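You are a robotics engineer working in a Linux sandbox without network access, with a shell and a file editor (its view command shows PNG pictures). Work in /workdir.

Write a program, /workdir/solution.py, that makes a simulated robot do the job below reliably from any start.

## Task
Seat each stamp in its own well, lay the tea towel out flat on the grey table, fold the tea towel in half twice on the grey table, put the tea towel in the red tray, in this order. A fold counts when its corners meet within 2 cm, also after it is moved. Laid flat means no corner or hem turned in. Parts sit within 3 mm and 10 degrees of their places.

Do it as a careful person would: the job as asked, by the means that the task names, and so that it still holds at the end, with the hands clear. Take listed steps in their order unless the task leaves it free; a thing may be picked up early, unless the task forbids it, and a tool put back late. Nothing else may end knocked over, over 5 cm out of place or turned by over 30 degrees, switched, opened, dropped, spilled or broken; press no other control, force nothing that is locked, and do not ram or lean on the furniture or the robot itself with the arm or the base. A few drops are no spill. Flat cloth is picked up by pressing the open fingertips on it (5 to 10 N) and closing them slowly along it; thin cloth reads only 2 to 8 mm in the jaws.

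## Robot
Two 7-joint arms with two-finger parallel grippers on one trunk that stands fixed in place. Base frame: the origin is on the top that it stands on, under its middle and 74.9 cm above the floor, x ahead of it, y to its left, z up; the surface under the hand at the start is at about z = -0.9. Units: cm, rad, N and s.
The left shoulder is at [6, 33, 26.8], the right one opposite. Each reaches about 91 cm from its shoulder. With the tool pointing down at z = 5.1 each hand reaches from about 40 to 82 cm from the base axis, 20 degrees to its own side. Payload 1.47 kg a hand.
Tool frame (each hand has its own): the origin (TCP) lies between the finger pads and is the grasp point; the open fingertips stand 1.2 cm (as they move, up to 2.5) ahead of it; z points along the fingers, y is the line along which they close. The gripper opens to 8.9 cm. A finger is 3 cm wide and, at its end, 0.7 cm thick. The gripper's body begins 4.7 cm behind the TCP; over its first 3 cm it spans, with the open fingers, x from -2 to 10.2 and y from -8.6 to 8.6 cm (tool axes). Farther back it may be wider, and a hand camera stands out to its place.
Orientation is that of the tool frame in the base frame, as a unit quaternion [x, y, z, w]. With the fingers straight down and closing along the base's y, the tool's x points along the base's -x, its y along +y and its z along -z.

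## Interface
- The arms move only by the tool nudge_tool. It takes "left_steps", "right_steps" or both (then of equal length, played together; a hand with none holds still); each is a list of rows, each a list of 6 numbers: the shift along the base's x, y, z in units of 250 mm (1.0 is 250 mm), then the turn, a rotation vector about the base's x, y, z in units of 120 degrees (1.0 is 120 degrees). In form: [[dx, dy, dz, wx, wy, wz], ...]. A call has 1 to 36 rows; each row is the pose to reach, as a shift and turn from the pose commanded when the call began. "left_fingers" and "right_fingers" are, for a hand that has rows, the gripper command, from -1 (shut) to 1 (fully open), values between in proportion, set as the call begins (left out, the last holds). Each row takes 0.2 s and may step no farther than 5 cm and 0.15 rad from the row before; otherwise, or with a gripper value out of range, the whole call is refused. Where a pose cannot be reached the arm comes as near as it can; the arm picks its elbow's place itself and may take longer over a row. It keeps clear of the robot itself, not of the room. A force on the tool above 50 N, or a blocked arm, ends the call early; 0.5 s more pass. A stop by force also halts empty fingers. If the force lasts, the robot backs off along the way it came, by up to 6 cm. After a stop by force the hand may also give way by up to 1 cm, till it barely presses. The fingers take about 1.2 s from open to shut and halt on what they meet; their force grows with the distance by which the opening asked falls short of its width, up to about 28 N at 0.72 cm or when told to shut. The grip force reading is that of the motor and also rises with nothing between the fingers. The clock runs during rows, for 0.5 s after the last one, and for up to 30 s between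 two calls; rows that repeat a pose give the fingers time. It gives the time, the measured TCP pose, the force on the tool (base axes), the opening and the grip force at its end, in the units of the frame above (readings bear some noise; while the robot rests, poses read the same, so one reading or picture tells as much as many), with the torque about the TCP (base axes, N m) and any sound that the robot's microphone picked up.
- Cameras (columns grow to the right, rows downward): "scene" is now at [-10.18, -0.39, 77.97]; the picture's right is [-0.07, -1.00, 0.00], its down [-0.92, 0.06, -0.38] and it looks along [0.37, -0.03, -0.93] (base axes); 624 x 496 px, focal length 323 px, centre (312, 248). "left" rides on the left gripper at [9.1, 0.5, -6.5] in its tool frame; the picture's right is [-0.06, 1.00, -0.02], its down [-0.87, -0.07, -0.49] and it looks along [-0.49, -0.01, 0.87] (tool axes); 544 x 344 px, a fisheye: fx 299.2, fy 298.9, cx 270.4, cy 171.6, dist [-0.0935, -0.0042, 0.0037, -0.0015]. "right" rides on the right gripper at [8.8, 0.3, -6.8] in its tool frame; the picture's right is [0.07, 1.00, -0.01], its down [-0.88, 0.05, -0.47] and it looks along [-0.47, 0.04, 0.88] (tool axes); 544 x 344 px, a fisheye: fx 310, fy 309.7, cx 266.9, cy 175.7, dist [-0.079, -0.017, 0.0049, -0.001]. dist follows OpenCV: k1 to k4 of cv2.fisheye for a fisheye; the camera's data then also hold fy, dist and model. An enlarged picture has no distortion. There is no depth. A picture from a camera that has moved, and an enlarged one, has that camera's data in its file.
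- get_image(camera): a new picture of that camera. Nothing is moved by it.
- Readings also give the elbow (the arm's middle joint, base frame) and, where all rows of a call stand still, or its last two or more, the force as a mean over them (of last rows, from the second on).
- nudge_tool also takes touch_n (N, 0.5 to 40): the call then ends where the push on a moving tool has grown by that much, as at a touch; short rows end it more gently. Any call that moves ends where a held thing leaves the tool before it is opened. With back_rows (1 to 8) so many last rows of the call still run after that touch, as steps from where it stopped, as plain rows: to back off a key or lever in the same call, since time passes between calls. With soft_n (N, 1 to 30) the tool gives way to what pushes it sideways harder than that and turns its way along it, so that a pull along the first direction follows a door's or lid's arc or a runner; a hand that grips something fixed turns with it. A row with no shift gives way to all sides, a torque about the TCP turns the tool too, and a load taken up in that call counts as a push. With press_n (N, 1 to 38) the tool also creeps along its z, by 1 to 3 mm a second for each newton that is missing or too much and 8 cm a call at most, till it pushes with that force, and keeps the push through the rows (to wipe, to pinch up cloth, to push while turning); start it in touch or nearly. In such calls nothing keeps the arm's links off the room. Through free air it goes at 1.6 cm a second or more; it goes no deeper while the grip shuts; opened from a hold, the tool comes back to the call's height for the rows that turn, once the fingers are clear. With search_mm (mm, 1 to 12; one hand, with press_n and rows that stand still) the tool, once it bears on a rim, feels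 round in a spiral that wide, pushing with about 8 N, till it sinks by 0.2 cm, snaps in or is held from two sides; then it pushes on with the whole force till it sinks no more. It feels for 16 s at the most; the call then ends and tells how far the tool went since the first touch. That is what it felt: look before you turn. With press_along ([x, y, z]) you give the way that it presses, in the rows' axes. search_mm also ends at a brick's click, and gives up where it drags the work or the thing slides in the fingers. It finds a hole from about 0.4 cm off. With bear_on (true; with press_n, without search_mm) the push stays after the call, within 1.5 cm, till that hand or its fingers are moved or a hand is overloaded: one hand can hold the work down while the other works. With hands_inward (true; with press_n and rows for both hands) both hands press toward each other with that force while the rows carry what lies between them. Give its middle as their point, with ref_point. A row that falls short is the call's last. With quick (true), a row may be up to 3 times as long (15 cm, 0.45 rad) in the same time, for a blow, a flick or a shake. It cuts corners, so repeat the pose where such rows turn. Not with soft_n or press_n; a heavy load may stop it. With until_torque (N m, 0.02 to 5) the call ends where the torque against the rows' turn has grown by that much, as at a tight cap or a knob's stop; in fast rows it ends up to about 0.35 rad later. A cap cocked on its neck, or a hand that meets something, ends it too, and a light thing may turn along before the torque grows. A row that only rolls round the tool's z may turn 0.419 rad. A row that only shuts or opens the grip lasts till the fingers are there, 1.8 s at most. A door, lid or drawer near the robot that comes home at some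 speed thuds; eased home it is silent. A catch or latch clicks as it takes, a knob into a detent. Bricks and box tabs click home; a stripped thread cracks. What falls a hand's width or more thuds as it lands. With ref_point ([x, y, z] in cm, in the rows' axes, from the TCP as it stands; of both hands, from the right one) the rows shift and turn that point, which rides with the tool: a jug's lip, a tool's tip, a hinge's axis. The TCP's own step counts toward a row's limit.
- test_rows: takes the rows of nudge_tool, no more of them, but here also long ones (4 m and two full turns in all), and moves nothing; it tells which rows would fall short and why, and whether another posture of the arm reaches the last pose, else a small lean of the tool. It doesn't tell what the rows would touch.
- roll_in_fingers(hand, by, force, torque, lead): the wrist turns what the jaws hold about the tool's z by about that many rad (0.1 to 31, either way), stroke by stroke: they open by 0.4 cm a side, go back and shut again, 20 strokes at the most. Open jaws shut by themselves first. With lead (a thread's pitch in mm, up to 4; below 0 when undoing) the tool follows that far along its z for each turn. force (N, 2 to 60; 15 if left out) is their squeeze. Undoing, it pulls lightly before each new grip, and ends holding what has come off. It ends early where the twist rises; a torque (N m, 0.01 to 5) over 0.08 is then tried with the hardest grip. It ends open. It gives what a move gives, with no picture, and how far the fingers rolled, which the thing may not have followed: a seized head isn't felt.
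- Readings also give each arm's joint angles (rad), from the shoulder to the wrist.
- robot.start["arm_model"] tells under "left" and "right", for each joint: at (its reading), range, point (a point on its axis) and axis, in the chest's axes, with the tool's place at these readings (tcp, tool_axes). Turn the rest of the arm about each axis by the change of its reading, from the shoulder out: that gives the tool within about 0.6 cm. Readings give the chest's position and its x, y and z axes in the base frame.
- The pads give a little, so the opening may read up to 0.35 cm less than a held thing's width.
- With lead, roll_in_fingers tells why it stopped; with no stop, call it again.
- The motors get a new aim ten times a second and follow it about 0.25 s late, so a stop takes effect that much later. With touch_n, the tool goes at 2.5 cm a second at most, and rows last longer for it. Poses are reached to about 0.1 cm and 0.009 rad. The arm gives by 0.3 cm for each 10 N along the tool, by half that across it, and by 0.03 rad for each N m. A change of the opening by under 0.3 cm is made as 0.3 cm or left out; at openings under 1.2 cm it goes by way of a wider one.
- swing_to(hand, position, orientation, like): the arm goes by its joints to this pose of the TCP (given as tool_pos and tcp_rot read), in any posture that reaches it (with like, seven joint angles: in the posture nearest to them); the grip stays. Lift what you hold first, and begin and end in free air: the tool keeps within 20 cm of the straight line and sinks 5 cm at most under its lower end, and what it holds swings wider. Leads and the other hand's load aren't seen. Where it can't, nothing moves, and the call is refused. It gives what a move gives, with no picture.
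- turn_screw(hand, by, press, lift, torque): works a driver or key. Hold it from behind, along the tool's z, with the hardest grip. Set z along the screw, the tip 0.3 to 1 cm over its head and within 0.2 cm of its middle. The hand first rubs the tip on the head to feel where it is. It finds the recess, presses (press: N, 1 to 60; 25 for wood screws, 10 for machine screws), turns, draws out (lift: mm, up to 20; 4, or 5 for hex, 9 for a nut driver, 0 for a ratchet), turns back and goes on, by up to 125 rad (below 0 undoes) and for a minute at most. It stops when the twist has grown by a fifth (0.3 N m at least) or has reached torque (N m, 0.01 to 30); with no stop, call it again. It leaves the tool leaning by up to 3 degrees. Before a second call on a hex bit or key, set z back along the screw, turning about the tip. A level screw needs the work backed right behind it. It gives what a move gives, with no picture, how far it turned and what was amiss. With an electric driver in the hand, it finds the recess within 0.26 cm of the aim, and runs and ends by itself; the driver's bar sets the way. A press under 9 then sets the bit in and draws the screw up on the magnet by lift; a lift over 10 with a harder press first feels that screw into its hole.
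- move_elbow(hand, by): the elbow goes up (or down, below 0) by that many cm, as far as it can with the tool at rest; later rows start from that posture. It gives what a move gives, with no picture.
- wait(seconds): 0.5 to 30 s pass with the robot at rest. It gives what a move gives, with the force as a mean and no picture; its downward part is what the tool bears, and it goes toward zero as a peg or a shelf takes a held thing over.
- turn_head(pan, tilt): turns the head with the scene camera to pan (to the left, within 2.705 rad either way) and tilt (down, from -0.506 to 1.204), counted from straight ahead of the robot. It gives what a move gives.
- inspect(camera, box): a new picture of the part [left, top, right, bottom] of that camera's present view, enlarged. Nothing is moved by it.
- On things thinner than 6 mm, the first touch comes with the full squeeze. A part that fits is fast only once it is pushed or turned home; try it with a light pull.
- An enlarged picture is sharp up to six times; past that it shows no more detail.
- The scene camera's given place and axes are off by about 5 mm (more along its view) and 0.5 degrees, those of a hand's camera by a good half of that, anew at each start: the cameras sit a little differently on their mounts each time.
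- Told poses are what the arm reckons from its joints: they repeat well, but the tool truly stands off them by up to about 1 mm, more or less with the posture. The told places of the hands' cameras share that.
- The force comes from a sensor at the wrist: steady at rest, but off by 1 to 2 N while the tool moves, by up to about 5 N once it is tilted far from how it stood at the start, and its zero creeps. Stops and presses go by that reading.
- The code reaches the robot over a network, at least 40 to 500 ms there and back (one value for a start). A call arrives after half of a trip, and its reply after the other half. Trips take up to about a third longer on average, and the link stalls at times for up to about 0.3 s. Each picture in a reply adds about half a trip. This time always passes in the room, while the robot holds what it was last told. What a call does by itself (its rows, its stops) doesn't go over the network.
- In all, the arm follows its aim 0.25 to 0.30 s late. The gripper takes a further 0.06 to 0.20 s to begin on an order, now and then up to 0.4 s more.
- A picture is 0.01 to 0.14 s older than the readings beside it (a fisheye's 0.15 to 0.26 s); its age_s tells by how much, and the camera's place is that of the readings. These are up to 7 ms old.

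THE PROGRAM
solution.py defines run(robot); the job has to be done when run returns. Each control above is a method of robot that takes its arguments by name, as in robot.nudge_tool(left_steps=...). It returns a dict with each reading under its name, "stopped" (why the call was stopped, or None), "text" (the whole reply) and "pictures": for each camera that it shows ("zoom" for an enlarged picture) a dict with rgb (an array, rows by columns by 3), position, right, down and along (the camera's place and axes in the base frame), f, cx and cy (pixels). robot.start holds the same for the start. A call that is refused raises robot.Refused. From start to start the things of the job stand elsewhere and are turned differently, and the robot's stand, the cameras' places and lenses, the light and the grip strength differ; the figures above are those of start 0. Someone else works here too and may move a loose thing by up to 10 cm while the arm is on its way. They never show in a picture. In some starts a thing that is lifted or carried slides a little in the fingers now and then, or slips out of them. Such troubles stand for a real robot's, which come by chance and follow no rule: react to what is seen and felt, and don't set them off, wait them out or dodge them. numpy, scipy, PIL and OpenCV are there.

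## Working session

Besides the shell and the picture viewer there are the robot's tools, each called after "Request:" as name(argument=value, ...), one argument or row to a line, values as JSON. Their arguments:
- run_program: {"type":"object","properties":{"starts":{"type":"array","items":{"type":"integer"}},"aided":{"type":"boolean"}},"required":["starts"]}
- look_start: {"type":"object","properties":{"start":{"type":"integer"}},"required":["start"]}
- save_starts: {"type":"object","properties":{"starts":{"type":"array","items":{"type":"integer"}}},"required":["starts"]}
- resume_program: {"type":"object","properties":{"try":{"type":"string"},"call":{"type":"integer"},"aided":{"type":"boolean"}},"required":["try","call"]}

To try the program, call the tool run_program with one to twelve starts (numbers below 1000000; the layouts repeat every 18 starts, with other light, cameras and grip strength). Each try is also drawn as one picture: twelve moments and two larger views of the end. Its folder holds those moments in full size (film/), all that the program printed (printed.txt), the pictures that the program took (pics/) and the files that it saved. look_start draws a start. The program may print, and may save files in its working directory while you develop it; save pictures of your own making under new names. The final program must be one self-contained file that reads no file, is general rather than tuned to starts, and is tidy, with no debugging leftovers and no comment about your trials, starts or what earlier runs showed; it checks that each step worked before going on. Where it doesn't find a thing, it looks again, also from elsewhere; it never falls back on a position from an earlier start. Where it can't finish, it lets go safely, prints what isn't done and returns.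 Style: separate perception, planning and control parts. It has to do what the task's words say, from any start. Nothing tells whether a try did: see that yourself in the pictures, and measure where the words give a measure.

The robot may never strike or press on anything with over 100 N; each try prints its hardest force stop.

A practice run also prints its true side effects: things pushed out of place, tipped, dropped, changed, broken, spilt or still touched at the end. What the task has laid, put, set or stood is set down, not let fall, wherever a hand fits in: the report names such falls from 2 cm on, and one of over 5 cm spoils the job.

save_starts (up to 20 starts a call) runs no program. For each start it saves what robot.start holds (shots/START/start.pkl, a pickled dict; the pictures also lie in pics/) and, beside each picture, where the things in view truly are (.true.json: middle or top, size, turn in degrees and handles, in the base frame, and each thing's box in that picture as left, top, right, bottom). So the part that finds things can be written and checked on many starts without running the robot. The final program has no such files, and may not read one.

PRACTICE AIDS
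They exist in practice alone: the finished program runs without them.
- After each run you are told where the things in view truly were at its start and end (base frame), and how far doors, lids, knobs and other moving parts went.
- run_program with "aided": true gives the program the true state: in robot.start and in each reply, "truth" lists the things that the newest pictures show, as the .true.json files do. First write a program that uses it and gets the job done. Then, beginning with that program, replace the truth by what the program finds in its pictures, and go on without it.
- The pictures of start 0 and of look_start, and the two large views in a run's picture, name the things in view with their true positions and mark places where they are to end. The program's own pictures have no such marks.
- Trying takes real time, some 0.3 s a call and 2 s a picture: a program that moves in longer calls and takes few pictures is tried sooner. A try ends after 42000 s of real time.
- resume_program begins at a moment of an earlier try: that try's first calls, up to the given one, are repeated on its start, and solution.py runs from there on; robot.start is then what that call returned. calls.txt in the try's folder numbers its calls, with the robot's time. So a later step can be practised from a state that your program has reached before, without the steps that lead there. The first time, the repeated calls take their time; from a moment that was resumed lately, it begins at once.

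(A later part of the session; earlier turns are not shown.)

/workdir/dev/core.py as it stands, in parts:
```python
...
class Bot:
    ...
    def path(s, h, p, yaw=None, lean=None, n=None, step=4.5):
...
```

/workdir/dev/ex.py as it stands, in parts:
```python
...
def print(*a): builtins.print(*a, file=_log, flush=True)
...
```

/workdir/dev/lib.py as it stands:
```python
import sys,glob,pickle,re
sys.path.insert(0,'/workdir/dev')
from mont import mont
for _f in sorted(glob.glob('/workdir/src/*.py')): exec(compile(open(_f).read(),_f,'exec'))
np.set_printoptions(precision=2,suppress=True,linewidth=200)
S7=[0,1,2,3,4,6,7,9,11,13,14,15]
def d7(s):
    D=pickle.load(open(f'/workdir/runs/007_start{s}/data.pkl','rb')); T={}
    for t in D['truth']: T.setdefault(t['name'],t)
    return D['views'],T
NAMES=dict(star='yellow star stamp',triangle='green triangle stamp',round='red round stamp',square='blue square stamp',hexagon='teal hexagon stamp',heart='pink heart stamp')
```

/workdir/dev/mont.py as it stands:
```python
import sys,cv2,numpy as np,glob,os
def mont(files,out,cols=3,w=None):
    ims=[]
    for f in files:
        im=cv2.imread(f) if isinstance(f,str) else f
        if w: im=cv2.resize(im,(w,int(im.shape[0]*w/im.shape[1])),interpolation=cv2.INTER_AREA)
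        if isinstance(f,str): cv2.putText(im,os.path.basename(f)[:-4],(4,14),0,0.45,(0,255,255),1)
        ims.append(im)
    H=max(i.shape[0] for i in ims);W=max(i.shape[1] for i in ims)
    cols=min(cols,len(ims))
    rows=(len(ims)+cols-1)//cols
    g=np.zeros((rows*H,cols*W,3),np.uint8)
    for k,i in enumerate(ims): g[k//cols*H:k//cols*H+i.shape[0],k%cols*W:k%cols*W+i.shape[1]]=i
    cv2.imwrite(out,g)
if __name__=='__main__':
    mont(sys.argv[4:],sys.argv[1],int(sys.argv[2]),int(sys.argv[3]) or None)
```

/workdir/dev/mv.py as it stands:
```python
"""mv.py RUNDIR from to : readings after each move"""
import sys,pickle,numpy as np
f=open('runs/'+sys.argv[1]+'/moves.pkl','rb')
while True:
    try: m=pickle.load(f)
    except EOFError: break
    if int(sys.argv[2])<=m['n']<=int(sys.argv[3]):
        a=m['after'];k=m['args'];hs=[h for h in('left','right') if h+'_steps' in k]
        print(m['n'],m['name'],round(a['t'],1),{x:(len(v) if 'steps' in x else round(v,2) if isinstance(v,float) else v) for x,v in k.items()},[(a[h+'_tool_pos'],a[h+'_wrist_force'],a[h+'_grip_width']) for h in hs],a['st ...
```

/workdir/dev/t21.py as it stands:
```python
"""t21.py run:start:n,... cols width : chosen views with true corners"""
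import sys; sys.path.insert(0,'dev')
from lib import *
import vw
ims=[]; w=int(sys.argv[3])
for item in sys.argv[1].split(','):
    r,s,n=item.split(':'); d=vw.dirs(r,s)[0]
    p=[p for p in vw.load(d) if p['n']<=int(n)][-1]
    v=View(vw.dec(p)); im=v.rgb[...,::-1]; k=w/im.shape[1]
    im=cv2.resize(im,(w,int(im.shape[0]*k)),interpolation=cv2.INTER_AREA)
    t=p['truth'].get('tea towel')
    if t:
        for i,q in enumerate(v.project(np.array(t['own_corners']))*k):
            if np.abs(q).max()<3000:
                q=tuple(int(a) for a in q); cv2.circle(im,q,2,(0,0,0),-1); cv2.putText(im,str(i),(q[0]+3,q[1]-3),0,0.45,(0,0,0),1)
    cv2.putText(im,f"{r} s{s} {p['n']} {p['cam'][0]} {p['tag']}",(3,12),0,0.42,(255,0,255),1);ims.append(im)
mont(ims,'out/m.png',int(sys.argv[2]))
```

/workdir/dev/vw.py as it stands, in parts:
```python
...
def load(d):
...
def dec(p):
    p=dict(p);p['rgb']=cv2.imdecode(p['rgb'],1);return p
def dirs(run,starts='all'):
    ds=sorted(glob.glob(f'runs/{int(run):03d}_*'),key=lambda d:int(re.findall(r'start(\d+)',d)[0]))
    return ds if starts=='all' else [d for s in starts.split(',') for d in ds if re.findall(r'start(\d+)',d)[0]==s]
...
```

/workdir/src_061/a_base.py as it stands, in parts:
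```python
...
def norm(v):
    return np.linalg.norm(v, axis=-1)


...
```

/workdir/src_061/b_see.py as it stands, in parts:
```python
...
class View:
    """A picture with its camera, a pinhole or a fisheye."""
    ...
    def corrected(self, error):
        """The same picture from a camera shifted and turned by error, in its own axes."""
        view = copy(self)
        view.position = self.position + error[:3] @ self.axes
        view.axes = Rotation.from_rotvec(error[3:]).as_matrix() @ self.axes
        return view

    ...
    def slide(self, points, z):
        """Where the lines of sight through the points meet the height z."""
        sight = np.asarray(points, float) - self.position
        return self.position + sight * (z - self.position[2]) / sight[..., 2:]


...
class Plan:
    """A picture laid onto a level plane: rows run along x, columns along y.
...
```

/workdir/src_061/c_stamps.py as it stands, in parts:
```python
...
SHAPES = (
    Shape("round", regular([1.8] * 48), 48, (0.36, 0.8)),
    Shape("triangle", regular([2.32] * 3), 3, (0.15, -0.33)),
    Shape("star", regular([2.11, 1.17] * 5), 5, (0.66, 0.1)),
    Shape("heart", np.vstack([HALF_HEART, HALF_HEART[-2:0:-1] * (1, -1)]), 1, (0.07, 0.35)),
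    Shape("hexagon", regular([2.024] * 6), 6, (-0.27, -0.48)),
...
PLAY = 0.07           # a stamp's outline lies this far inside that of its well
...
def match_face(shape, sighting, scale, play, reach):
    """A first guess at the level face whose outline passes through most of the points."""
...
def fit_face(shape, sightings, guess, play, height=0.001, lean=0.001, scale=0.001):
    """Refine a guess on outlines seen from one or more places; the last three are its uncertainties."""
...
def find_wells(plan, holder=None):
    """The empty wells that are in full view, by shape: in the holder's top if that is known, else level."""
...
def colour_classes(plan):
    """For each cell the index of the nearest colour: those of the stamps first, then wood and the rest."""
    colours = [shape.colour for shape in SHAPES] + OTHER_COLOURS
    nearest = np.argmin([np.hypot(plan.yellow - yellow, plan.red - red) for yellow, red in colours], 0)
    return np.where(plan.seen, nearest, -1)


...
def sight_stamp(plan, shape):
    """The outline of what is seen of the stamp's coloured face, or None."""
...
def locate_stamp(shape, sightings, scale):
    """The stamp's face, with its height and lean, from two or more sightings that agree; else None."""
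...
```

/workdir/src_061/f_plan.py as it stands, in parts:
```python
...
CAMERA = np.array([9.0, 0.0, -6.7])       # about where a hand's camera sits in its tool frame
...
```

```bash
cd /workdir; python3 - <<'E'
import sys; sys.path.insert(0,'dev')
import vw
for p in vw.load(vw.dirs('061','107')[0]):
    if 107<p['n']<300: print(p['n'],p['stack'][-4][:9],end='; ')
E
python3 dev/t21.py 061:107:112,061:107:115,061:107:118,061:107:121,061:107:124,061:107:127,061:107:214,061:107:217,061:107:543 3 520
```

```text
112 _survey; 115 run; 118 run; 121 run; 124 run; 127 g; 130 _place; 141 _survey; 144 run; 147 run; 150 run; 153 run; 157 g; 160 _place; 171 _survey; 174 run; 177 run; 180 run; 183 run; 186 g; 189 _place; 199 _survey; 202 run; 205 run; 208 run; 211 run; 214 g; 217 _place; 221 _survey; 224 run; 227 run; 230 run; 233 run; 236 g; 239 _place; 249 _survey; 252 run; 255 run; 258 run; 261 run; 264 g; 267 _place; 271 _survey; 274 _survey; 277 _survey; 280 _survey; 283 _survey; 286 _survey; 289 _survey; 293 _survey; 296 run; 299 run; 
```

View /workdir/out/m.png

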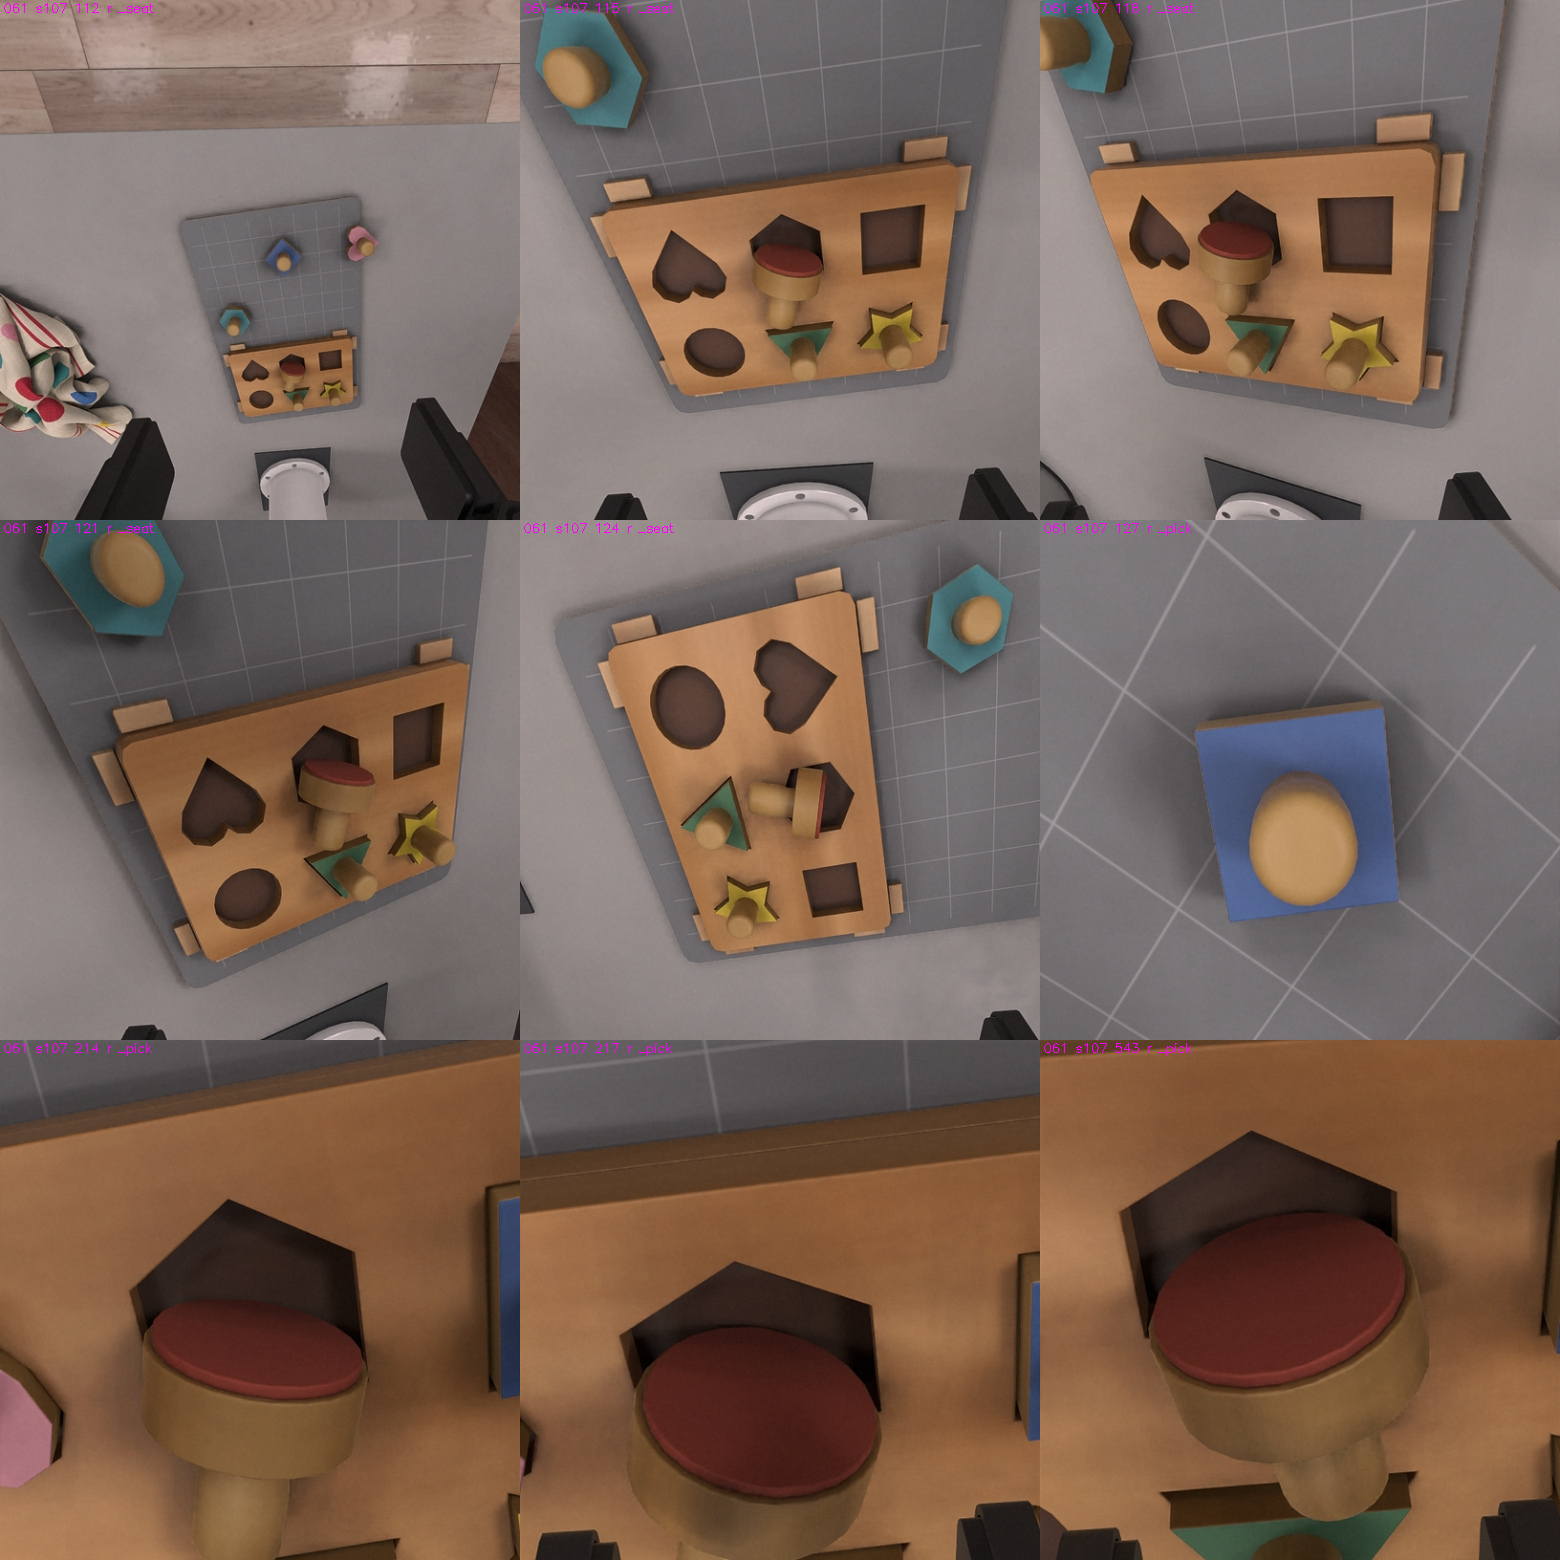

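```bash
cd /workdir; python3 - <<'E'
import sys; sys.path.insert(0,'dev')
import vw
last=None
for p in vw.load(vw.dirs('061','107')[0]):
    if 267<p['n']<560:
        k='/'.join(x[:8] for x in p['stack'][-5:-2])
        if k!=last: print(p['n'],k,end='; ')
        last=k
E
echo; python3 dev/mv.py 061_start107 368 380 | cut -c1-200; python3 dev/mv.py 061_start107 486 492 | cut -c1-200; python3 dev/mv.py 061_start107 538 545 | cut -c1-200
```

```text
271 run/_survey/_wide_vi; 296 g/run/_inspect; 310 _place/g/_pick; 313 run/_place/g; 323 run/_survey/_wide_vi; 349 g/run/_inspect; 365 g/run/_find_to; 393 run/_survey/_wide_vi; 396 g/run/_inspect; 408 _place/g/_pick; 412 run/_survey/_wide_vi; 415 g/run/_inspect; 427 _place/g/_pick; 430 run/_place/g; 443 run/_survey/_wide_vi; 446 g/run/_inspect; 458 _place/g/_pick; 461 run/_place/g; 471 run/_survey/_wide_vi; 474 g/run/_inspect; 486 _place/g/_pick; 489 run/_place/g; 497 run/_survey/_wide_vi; 500 g/run/_inspect; 512 _place/g/_pick; 515 run/_place/g; 525 run/_survey/_wide_vi; 528 g/run/_inspect; 540 _place/g/_pick; 543 run/_place/g; 548 run/_survey/_wide_vi; 551 g/run/_inspect; 
369 nudge_tool 477.3 {'right_steps': 8, 'right_fingers': 1.0} [([35.79, -36.4, 17.77], [0.3, -0.4, -0.4], 8.88)] 
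370 wait 478.4 {'seconds': 0.5} [] 
372 nudge_tool 480.8 {'right_steps': 8, 'right_fingers': 1.0} [([35.84, -30.81, 17.76], [0.4, -0.5, -0.5], 8.88)] 
373 wait 481.8 {'seconds': 0.5} [] 
375 nudge_tool 484.1 {'right_steps': 8, 'right_fingers': 1.0} [([32.86, -27.66, 17.61], [0.3, -0.4, -0.4], 8.88)] 
376 wait 485.1 {'seconds': 0.5} [] 
378 nudge_tool 487.4 {'right_steps': 8, 'right_fingers': 1.0} [([29.89, -29.71, 18.31], [0.4, -0.3, -0.4], 8.88)] 
379 wait 488.5 {'seconds': 0.5} [] 
487 nudge_tool 643.7 {'right_steps': 2} [([33.55, -32.31, 8.69], [0.5, -0.5, -0.2], 3.36)] 
488 wait 644.8 {'seconds': 0.5} [] 
490 nudge_tool 646.9 {'right_steps': 1, 'right_fingers': -0.35} [([34.51, -32.41, 10.04], [0.1, -0.3, -0.3], 2.88)] 
491 nudge_tool 648.7 {'right_steps': 6, 'touch_n': 5} [([34.42, -32.39, 7.14], [0.6, -0.3, -0.1], 2.88)] 
492 nudge_tool 650.0 {'right_steps': 1, 'right_fingers': -1.0} [([34.42, -32.39, 7.14], [0.2, -0.2, -0.1], 0.0)] 
538 nudge_tool 706.4 {'right_steps': 12, 'right_fingers': -0.24} [([28.56, -32.47, 11.79], [0.7, -0.3, -0.1], 3.41)] 
539 wait 707.5 {'seconds': 0.5} [] 
541 nudge_tool 708.4 {'right_steps': 1} [([31.8, -32.95, 8.69], [0.3, -0.5, -0.1], 3.41)] 
542 wait 709.4 {'seconds': 0.5} [] 
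544 nudge_tool 712.4 {'right_steps': 12, 'right_fingers': -0.35} [([36.17, -32.03, 5.97], [-5.2, -1.8, 0.7], 2.88)] stopped in row 9 (right hand): the force on the tool passed its limit at 92 N (the r
545 nudge_tool 713.4 {'right_steps': 2} [([36.0, -31.96, 9.9], [0.3, -0.3, -0.5], 2.88)] 
```

```bash
cd /workdir; python3 dev/mv.py 061_start107 381 391 | cut -c1-200; python3 dev/t21.py 061:107:365,061:107:380,061:107:396,061:107:415,061:107:486,061:107:489 3 420; sed -n 1,135p src/b_see.py; cat dev/fake.py
```

```text
381 swing_to 490.4 {'hand': 'right', 'position': [29.88, -29.71, 18.3], 'orientation': [0.312, 0.942, -0.053, -0.112], 'like': [0.1340496870270906, -0.5441356880542002, 0.0, 2.6415732290356586, 0.0030
382 nudge_tool 492.1 {'right_steps': 6, 'right_fingers': -0.15} [([29.51, -33.07, 8.81], [0.3, -0.5, -0.4], 3.77)] 
383 nudge_tool 495.1 {'right_steps': 18, 'touch_n': 3} [([29.59, -33.05, 4.79], [0.4, -0.6, 0.7], 3.77)] stopped in row 12 (right hand): the force on the tool changed by as much as was asked; the comm
384 nudge_tool 495.9 {'right_steps': 1} [([29.57, -33.04, 4.9], [0.3, -0.6, -0.4], 3.77)] 
385 nudge_tool 497.3 {'right_steps': 1, 'right_fingers': -1.0} [([29.6, -33.12, 4.99], [-0.9, -3.8, 2.8], 1.44)] 
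386 nudge_tool 502.8 {'right_steps': 25} [([42.41, -34.4, 9.78], [0.5, -0.2, -0.5], 1.49)] 
387 nudge_tool 508.3 {'right_steps': 25, 'touch_n': 2} [([42.33, -34.34, 3.22], [0.3, 0.6, 1.3], 1.49)] stopped in row 24 (right hand): the force on the tool changed by as much as was asked; the comma
388 nudge_tool 510.3 {'right_steps': 4, 'right_fingers': -0.28} [([42.33, -34.34, 3.22], [0.6, -0.4, -0.5], 3.17)] 
389 nudge_tool 514.8 {'right_steps': 20} [([42.44, -34.5, 13.83], [0.3, -0.5, -0.3], 3.17)] 
390 nudge_tool 515.8 {'right_steps': 2} [([42.48, -34.5, 17.9], [0.4, -0.5, -0.3], 3.17)] 
391 nudge_tool 517.5 {'right_steps': 3, 'right_fingers': 1.0} [([47.52, -32.33, 28.83], [0.3, -0.4, -0.4], 8.88)] 
# ======================================================================================
# Perception: cameras
# ======================================================================================

GLARE = 249


class View:
    """A picture with its camera, a pinhole or a fisheye."""

    def __init__(self, picture):
        self.rgb = np.asarray(picture["rgb"])
        self.position = np.array(picture["position"], float)
        self.axes = np.array([picture["right"], picture["down"], picture["along"]], float)
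        self.focal = np.array([picture["f"], picture.get("fy", picture["f"])], float)
        self.centre = np.array([picture["cx"], picture["cy"]], float)
        self.dist = picture["dist"] if picture.get("model") == "fisheye" else None

    def corrected(self, error):
        """The same picture from a camera shifted and turned by error, in its own axes."""
        view = copy(self)
        view.position = self.position + error[:3] @ self.axes
        view.axes = Rotation.from_rotvec(error[3:]).as_matrix() @ self.axes
        return view

    def project(self, points):
        q = (np.asarray(points, float) - self.position) @ self.axes.T
        if self.dist is None:
            return q[..., :2] / np.maximum(q[..., 2:], 1e-3) * self.focal + self.centre
        angle = np.arctan2(norm(q[..., :2]), q[..., 2])
        bent = angle * (1 + sum(k * np.minimum(angle, 1.2) ** (2 * i + 2) for i, k in enumerate(self.dist)))
        return unit(q[..., :2]) * bent[..., None] * self.focal + self.centre

    def shows(self, points, margin=2):
        pixels = self.project(points)
        return ((pixels > margin) & (pixels < np.array(self.rgb.shape[1::-1]) - 1 - margin)).all(-1)

    def slide(self, points, z):
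        """Where the lines of sight through the points meet the height z."""
        sight = np.asarray(points, float) - self.position
        return self.position + sight * (z - self.position[2]) / sight[..., 2:]


class Cameras:
    """Takes enlarged pictures of places given in the base frame."""

    def __init__(self, arms):
        self.arms = arms
        self.whole = {}
        self.errors = {}      # how each camera is off on its mount, once that is measured
        self.greys = {}       # the table's colour as each camera sees it
        for name in ("scene",) + HANDS:
            view = self.whole[name] = View(arms.call("get_image", camera=name)["pictures"][name])
            if name in HANDS:
                view.position = (view.position - arms.position(name)) @ arms.axes(name)
                view.axes = view.axes @ arms.axes(name)

    def look(self, name, centre, reach):
        """A picture of all within reach (one figure, or one each for x and y) of centre."""
        self.arms.call("wait", seconds=0.5)       # pictures lag, so the arm must have settled
        points = centre + at(direction(np.linspace(0, 2 * np.pi, 17)) * reach, 0.0)
        if name in HANDS:
            points = (points - self.arms.position(name)) @ self.arms.axes(name)
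        whole = self.whole[name]
        pixels, size = whole.project(points), np.array(whole.rgb.shape[1::-1])
        low = np.clip(pixels.min(0), 0, size - 40)
        high = np.clip(pixels.max(0), low + 40, size)
        box = [int(v) for v in (*low, *high)]
        view = View(self.arms.call("inspect", camera=name, box=box)["pictures"]["zoom"])
        return view.corrected(self.errors.get(name, np.zeros(6)))

    def plan(self, name, centre, reach, cell):
        """The same as a plan. Wide views renew the table's colour, close ones rely on it."""
        plan = Plan(self.look(name, centre, reach), centre, reach, cell, self.greys.get(name), cell > 0.06)
        self.greys.setdefault(name, plan.grey)
        return plan


class Plan:
    """A picture laid onto a level plane: rows run along x, columns along y.

    yellow and red are colour ratios counted from the table's grey, so that shade and the
    camera's cast drop out. Where there is glare, a channel is at the top of its range and gives no tint.
    """

    def __init__(self, view, centre, reach, cell, grey=None, renew=True):
        self.view, self.cell, self.z = view, cell, centre[2]
        self.low, high = centre[:2] - reach, centre[:2] + reach
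        ticks = [np.arange(self.low[i], high[i], cell) for i in (0, 1)]
        self.xy = np.stack(np.meshgrid(*ticks, indexing="ij"), -1)
        points = at(self.xy, self.z)
        pixels = view.project(points).astype(np.float32)
        smooth = cv2.GaussianBlur(view.rgb.astype(np.float32), (0, 0), 0.6)
        self.rgb = cv2.remap(smooth, pixels[..., 0], pixels[..., 1], cv2.INTER_LINEAR)
        self.light = self.rgb.max(-1)
        self.shown = view.shows(points)
        self.seen = self.shown & (self.light > 45)
        self.glare = self.light > GLARE
        log = np.log(self.rgb + 4.0)
        self.grey = self._commonest_grey(*chroma(log), grey) if renew or grey is None else grey
        log -= (self.grey[1] / 2, -self.grey[1] / 2, -self.grey[0])
        self.yellow, self.red = chroma(np.where(self.rgb > GLARE, log.max(-1, keepdims=True), log))

    def _commonest_grey(self, yellow, red, expected):
        pale = self.seen & (np.abs(yellow) < 0.6) & (np.abs(red) < 0.45) & ~self.glare
        if expected is not None:
            pale &= (np.abs(yellow - expected[0]) < 0.022) & (np.abs(red - expected[1]) < 0.15)
        if pale.sum() < 200:
            return expected or (0.0, 0.0)
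        counts, edges = np.histogram(yellow[pale], 240, (-0.6, 0.6))
        peak = edges[ndi.gaussian_filter1d(counts.astype(float), 1).argmax()] + 0.0025
        near = pale & (np.abs(yellow - peak) < 0.015)
        return np.median(yellow[near]), np.median(red[near])

    def sample(self, image, points):
        index = (np.asarray(points)[..., :2] - self.low) / self.cell
        values = ndi.map_coordinates(image.astype(np.float32), index.reshape(-1, 2).T, order=1)
        return values.reshape(index.shape[:-1])

    def grown(self, mask, by):
        """The mask widened by that many cm, or narrowed if below 0."""
        if by < 0:
            return ~self.grown(~mask, -by)
        away = cv2.distanceTransform((~mask).astype(np.uint8), cv2.DIST_L2, 5)
        return away <= max(1.0, by / self.cell)

    def opened(self, mask, by):
        return self.grown(self.grown(mask, -by), by)

    def closed(self, mask, by):
        return self.grown(self.grown(mask, by), -by)

    def area(self, mask):
        return mask.sum() * self.cell ** 2

"""kinematic stand-in for the robot, started from a logged moment"""
import sys; sys.path.insert(0,'dev')
from lib import *
import vw
MODEL=eval(re.search(r'r\["arm_model"\] = (\{.*\})',open('dev/dbg.py').read()).group(1))
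def moves(d):
    M=[]
    with open(d+'/moves.pkl','rb') as f:
        while True:
            try: M.append(pickle.load(f))
            except EOFError: return M
class Fake:
    class Refused(Exception): pass
    def __init__(s,readings):
        s.start=dict(readings,arm_model=MODEL,stopped=None); s.start['chest position']=[0,0,26.8]; s.r=dict(s.start); s.L={h:Linkage(MODEL[h],[0,0,26.8]) for h in HANDS}; s.trace=[]
    def put(s,h,q,e,p,m): s.r=dict(s.r,**{h+'_joint angles':q,h+'_elbow':e,h+'_tool_pos':p,h+'_tcp_rot':Rotation.from_matrix(m).as_quat()})
    def nudge_tool(s,**k):
        for h in HANDS:
            if h+'_steps' in k:
                p,m=np.array(s.r[h+'_tool_pos']),Rotation.from_quat(s.r[h+'_tcp_rot']).as_matrix()
                rows=[(p+25*np.array(r[:3]),Rotation.from_rotvec(np.radians(120)*np.array(r[3:])).as_matrix()@m) for r in k[h+'_steps']]
                Q,E=s.L[h].follow(np.array(s.r[h+'_joint angles']),rows); s.put(h,Q[-1],E[-1],*rows[-1])
                s.trace+=[(h,q,e,r[0],norm(s.L[h]._pose(q)[0]-r[0])) for q,e,r in zip(Q,E,rows)]
                if h+'_fingers' in k: s.r[h+'_grip_width']=max(0.25,(k[h+'_fingers']+1)*4.45)
                s.r[h+'_wrist_force']=[0,0,k.get('press_n',0)]
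        return s.r
    def swing_to(s,hand,position,orientation,like):
        s.put(hand,np.array(like),s.L[hand]._pose(np.array(like))[3],position,Rotation.from_quat(orientation).as_matrix()); return s.r
    def report(s,wall):
        out=[]
        for h in HANDS:
            T=[t for t in s.trace if t[0]==h]
            if T:
                Q=np.array([t[1] for t in T]); out.append(f"{h[0]} wall {wall.distance(np.array([t[2] for t in T])).min():.1f} q4 {Q[:,3].min():.2f}..{Q[:,3].max():.2f} q6 {Q[:,5].min():.2f} q7 {abs(Q[:,6]).max():.2f} err {max(t[4] for t in T):.1f}")
        s.trace=[]; return ' | '.join(out)
def bench_at(run,start,n):
    d=vw.dirs(run,str(start))[0]; t,bo,z,errors,greys=pickle.load(open(d+'/state.pkl','rb'))
    b=Bench.__new__(Bench); b.arms=Arms(Fake([m for m in moves(d) if m['n']<=n][-1]['after'])); b.cameras=None; b.table,b.board,b.z=Box(*t),Box(*bo),z; b.arms.wall=b.table.edge(-1)
    b.arms.gripping={h for h in HANDS if b.arms.opening(h)<1.2}
    return b
def log_n(run,start,pat): return [int(re.match(r'\[(\d+)',l).group(1)) for l in open(vw.dirs(run,str(start))[0]+'/log.txt') if pat in l]
```

View /workdir/out/m.png

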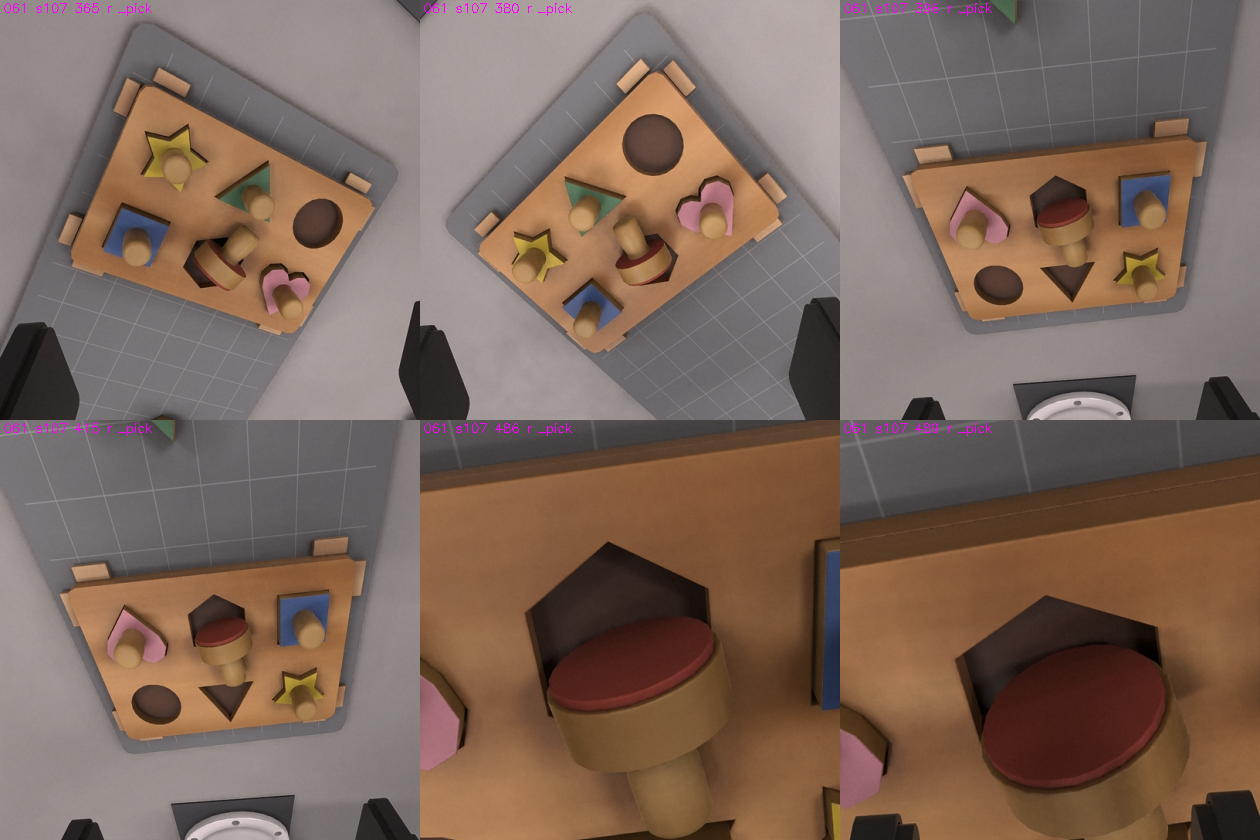

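```bash
cd /workdir; grep -l "_carry\|toppl" dev/e*.py; cat dev/lib.py | head -30; cat dev/vw.py
```

```text
dev/e24.py
import sys,glob,pickle,re
sys.path.insert(0,'/workdir/dev')
from mont import mont
for _f in sorted(glob.glob('/workdir/src/*.py')): exec(compile(open(_f).read(),_f,'exec'))
np.set_printoptions(precision=2,suppress=True,linewidth=200)
S7=[0,1,2,3,4,6,7,9,11,13,14,15]
def d7(s):
    D=pickle.load(open(f'/workdir/runs/007_start{s}/data.pkl','rb')); T={}
    for t in D['truth']: T.setdefault(t['name'],t)
    return D['views'],T
NAMES=dict(star='yellow star stamp',triangle='green triangle stamp',round='red round stamp',square='blue square stamp',hexagon='teal hexagon stamp',heart='pink heart stamp')
"""vw.py RUN starts(comma|all) regex(on 'n cam tag stack') cols width [pick e.g. -1 or 0:3]"""
import sys,glob,re,pickle,cv2,numpy as np
sys.path.insert(0,'dev')
from mont import mont
def load(d):
    out=[]
    try:
        with open(d+'/views.pkl','rb') as f:
            while True:
                try: out.append(pickle.load(f))
                except EOFError: break
    except FileNotFoundError: pass
    return out
def dec(p):
    p=dict(p);p['rgb']=cv2.imdecode(p['rgb'],1);return p
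def dirs(run,starts='all'):
    ds=sorted(glob.glob(f'runs/{int(run):03d}_*'),key=lambda d:int(re.findall(r'start(\d+)',d)[0]))
    return ds if starts=='all' else [d for s in starts.split(',') for d in ds if re.findall(r'start(\d+)',d)[0]==s]
def key(p): return f"{p['n']} {p['cam']} {p['tag']} {' '.join(p['stack'])}"
if __name__=='__main__':
    ims=[]
    for d in dirs(sys.argv[1],sys.argv[2]):
        V=[p for p in load(d) if re.search(sys.argv[3],key(p))]
        if len(sys.argv)>6:
            s=sys.argv[6]; V=V[slice(*[int(x) if x else None for x in s.split(':')])] if ':' in s else V[int(s):][:1]
        for p in V:
            im=dec(p)['rgb'][...,::-1];w=int(sys.argv[5]);im=cv2.resize(im,(w,im.shape[0]*w//im.shape[1]),interpolation=cv2.INTER_AREA)
            cv2.putText(im,f"s{d.split('start')[1]} {p['n']} {p['cam'][0]} {p['tag']}",(3,12),0,0.42,(255,0,255),1);ims.append(im)
    print(len(ims));mont(ims,'out/m.png',int(sys.argv[4]))
```

```bash
cd /workdir; cat dev/e24.py; cat > dev/t65.py <<'E'
"""t65.py RUN starts : fits of the close looks in _pick"""
import sys; sys.path.insert(0,'dev')
from lib import *
import vw
from fake import moves
for d in vw.dirs(sys.argv[1],sys.argv[2]):
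    t,bo,z,errors,greys=pickle.load(open(d+'/state.pkl','rb')); V=vw.load(d); out=[]
    P=[p for p in V if '_pick' in p['stack']]
    scale=None
    W=[p for p in V if '_inspect_holder' in p['stack']][0]; v=View(vw.dec(W)).corrected(errors['right'])
    def mid(v,z):
        h,w=v.rgb.shape[:2]; ray=np.r_[(np.array([w/2,h/2])-v.centre)/v.focal,1]@v.axes
        return v.slide(v.position+ray,z)
    scale=np.median([w.scale for w in find_wells(Plan(v,mid(v,z+2.1),11,0.04,greys['right'],False)).values()])
    for a,b in zip(P,P[1:]):
        if b['n']!=a['n']+3: continue
        va,vb=(View(vw.dec(p)).corrected(errors['right']) for p in (a,b))
        r=a['readings']; c=np.array(r['right_tool_pos'])+Rotation.from_quat(r['right_tcp_rot']).as_matrix()@(CAMERA+16*np.array([-np.sin(.2),0,np.cos(.2)]))
        pa=Plan(va,c,3.5,0.02,greys['right'],False); k=colour_classes(pa)[75:-75,75:-75]; shape=SHAPES[np.argmax([(k==i).sum() for i in range(6)])]
        above=sight_stamp(pa,shape)
        seen=fit_face(shape,[above],match_face(shape,above,scale,PLAY,0.5),PLAY,height=0.5,lean=0.1)
        side=sight_stamp(Plan(vb,seen.centre,3.2,0.02,greys['right'],False),shape); f=locate_stamp(shape,[above,side],scale)
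        out.append(f"{a['n']} {shape.name[:3]} {seen.support:.2f} "+(f"{f.support:.2f} l{norm(f.lean):.2f} z{f.centre[2]-z:.1f}" if f else '-'))
    print(d[5:],round(scale,2),' | '.join(out),flush=True)
E
timeout 560 python3 dev/t65.py 061 107,96,101,104
```

```text
# stamps only; one stamp is laid on its side on purpose, mostly on the holder
def run(robot):
    try:
        job = Job(robot); b, S = job.bench, job.stamps
        k = int(np.asarray(robot.start["pictures"]["scene"]["rgb"], np.int64).sum() % 1009); rng = np.random.default_rng(k)
        victim = SHAPES[k % 6]; final_yaw = rng.uniform(-3, 3); on_holder = rng.random() < 0.7; after = rng.integers(0, 4) if on_holder else 5
        log("VICTIM", victim.name, round(final_yaw, 1), on_holder, after)
        aw, place0, state = awkwardness, Stamps._place, []
        globals()["awkwardness"] = lambda shape, *a: (9 if len(S.seated) < after else -9, 0) if shape is victim and not state else aw(shape, *a)
        def place(self, shape, stamp, well, spare, knobs, tries):
            if shape is not victim or state: return place0(self, shape, stamp, well, spare, knobs, tries)
            state.append(1); arms, over, hand = self.arms, b.over, "right"
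            self._pick(shape, stamp, stamp._replace(lean=np.zeros(2)))
            arms.move({hand: [arms.shifted(hand, 5 * UP), Pose(over(spare, 10), np.pi / 2), Pose(over(spare - (0, 3), 6), np.pi / 2, (0, 1.3))]}, step=2)
            arms.shift([hand], -3.0 * UP, step=0.3, touch_n=2)
            arms.stay([hand], 4.5, rows=4)
            arms.move({hand: [arms.shifted(hand, 5 * UP), Pose(over(spare, 14), 0.0)]}, step=3)
            plan = self._view(over(spare, 2), 18, 0.15, 6, 0.06, opening=4.5)
            t = find_toppled(plan, self._beside_holder(plan)); log("T0", t, thing(NAMES[shape.name]))
            if t:
                arms.move({hand: [Pose(over(t.knob, h), t.yaw) for h in (13, 7.5)]})
                arms.shift([hand], -5.5 * UP, step=0.4, touch_n=3); arms.shift([hand], 0.1 * UP); arms.stay([hand], 0)
                goal = self.holder.centre[:2] + turned((3 if after else rng.uniform(-3, 3), rng.uniform(-5, 5)), self.holder.yaw) if on_holder else b.board.point(0.45, rng.uniform(-0.5, 0.5))
                goal = goal + 2 * direction(final_yaw); az = azimuth(hand, goal)
                arms.move({hand: [Pose(over(t.knob, 9)), Pose(over(goal, 9), az + np.clip(wrap(final_yaw - az), -2.95, 2.95))]}, step=2)
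                arms.shift([hand], -7 * UP, step=0.4, touch_n=3); arms.stay([hand], 3.0); arms.shift([hand], 5 * UP)
            raise Toppling()
        class Toppling(Exception): pass
        Stamps._place = place
        def tl(): t = thing(NAMES[victim.name]); return t["centre"], t.get("tilt"), t["yaw"]
        wrap_log(Stamps, "_stand_up", lambda s, r, *a: (s.arms.call("get_image", camera="scene"), log("STOOD", tl())), lambda s, t, spare: log("STAND", round(float(t.score), 1), t.knob, round(float(wrap(t.yaw)), 2), spare, tl()))
        b.get_to_know()
        with suppress(Toppling): S.run()
        S.run(); b.park(); log("END")
    except Exception as e: log("END", repr(e), traceback.format_exc()[-700:])
061_start107 0.94 54 tri 0.71 0.67 l0.00 z1.8 | 77 sta 0.68 0.68 l0.00 z1.9 | 100 rou 0.95 0.86 l0.00 z1.9 | 127 squ 0.91 0.85 l0.00 z1.8 | 157 hea 0.88 0.83 l0.00 z1.8 | 186 hex 0.93 0.85 l0.00 z1.9 | 214 rou 0.13 - | 236 hex 0.92 0.85 l0.00 z1.8 | 264 rou 0.12 - | 310 hex 0.93 0.86 l0.00 z1.8 | 427 tri 0.70 0.67 l0.00 z1.9 | 458 hex 0.92 0.85 l0.00 z1.8 | 486 rou 0.17 0.28 l0.00 z4.2 | 512 hex 0.93 0.85 l0.00 z1.8 | 540 rou 0.13 - | 563 hex 0.93 0.85 l0.00 z1.8 | 591 rou 0.14 - | 613 hex 0.93 0.85 l0.00 z1.9
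061_start96 1.0 54 tri 0.66 0.63 l0.00 z1.3 | 78 sta 0.66 0.68 l0.00 z1.9 | 102 rou 0.92 0.85 l0.00 z1.9 | 125 hex 0.88 0.82 l0.00 z1.3 | 149 hea 0.84 0.80 l0.00 z1.3 | 189 squ 0.91 0.86 l0.00 z1.9 | 255 hea 0.87 0.82 l0.00 z1.8
061_start101 1.12 54 tri 0.66 0.65 l0.00 z1.5 | 78 rou 0.92 0.85 l0.00 z2.1 | 102 sta 0.67 0.68 l0.00 z2.1 | 125 hex 0.91 0.85 l0.00 z2.1 | 150 squ 0.90 0.90 l0.22 z1.8 | 173 hea 0.84 0.80 l0.00 z2.1
061_start104 0.94 53 tri 0.72 0.76 l0.34 z1.8 | 79 sta 0.68 0.69 l0.00 z1.8 | 103 rou 0.94 0.86 l0.00 z1.8 | 128 hex 0.73 0.74 l0.27 z1.6 | 152 squ 0.84 0.82 l0.00 z1.8 | 176 hea 0.85 0.79 l0.00 z1.3
```

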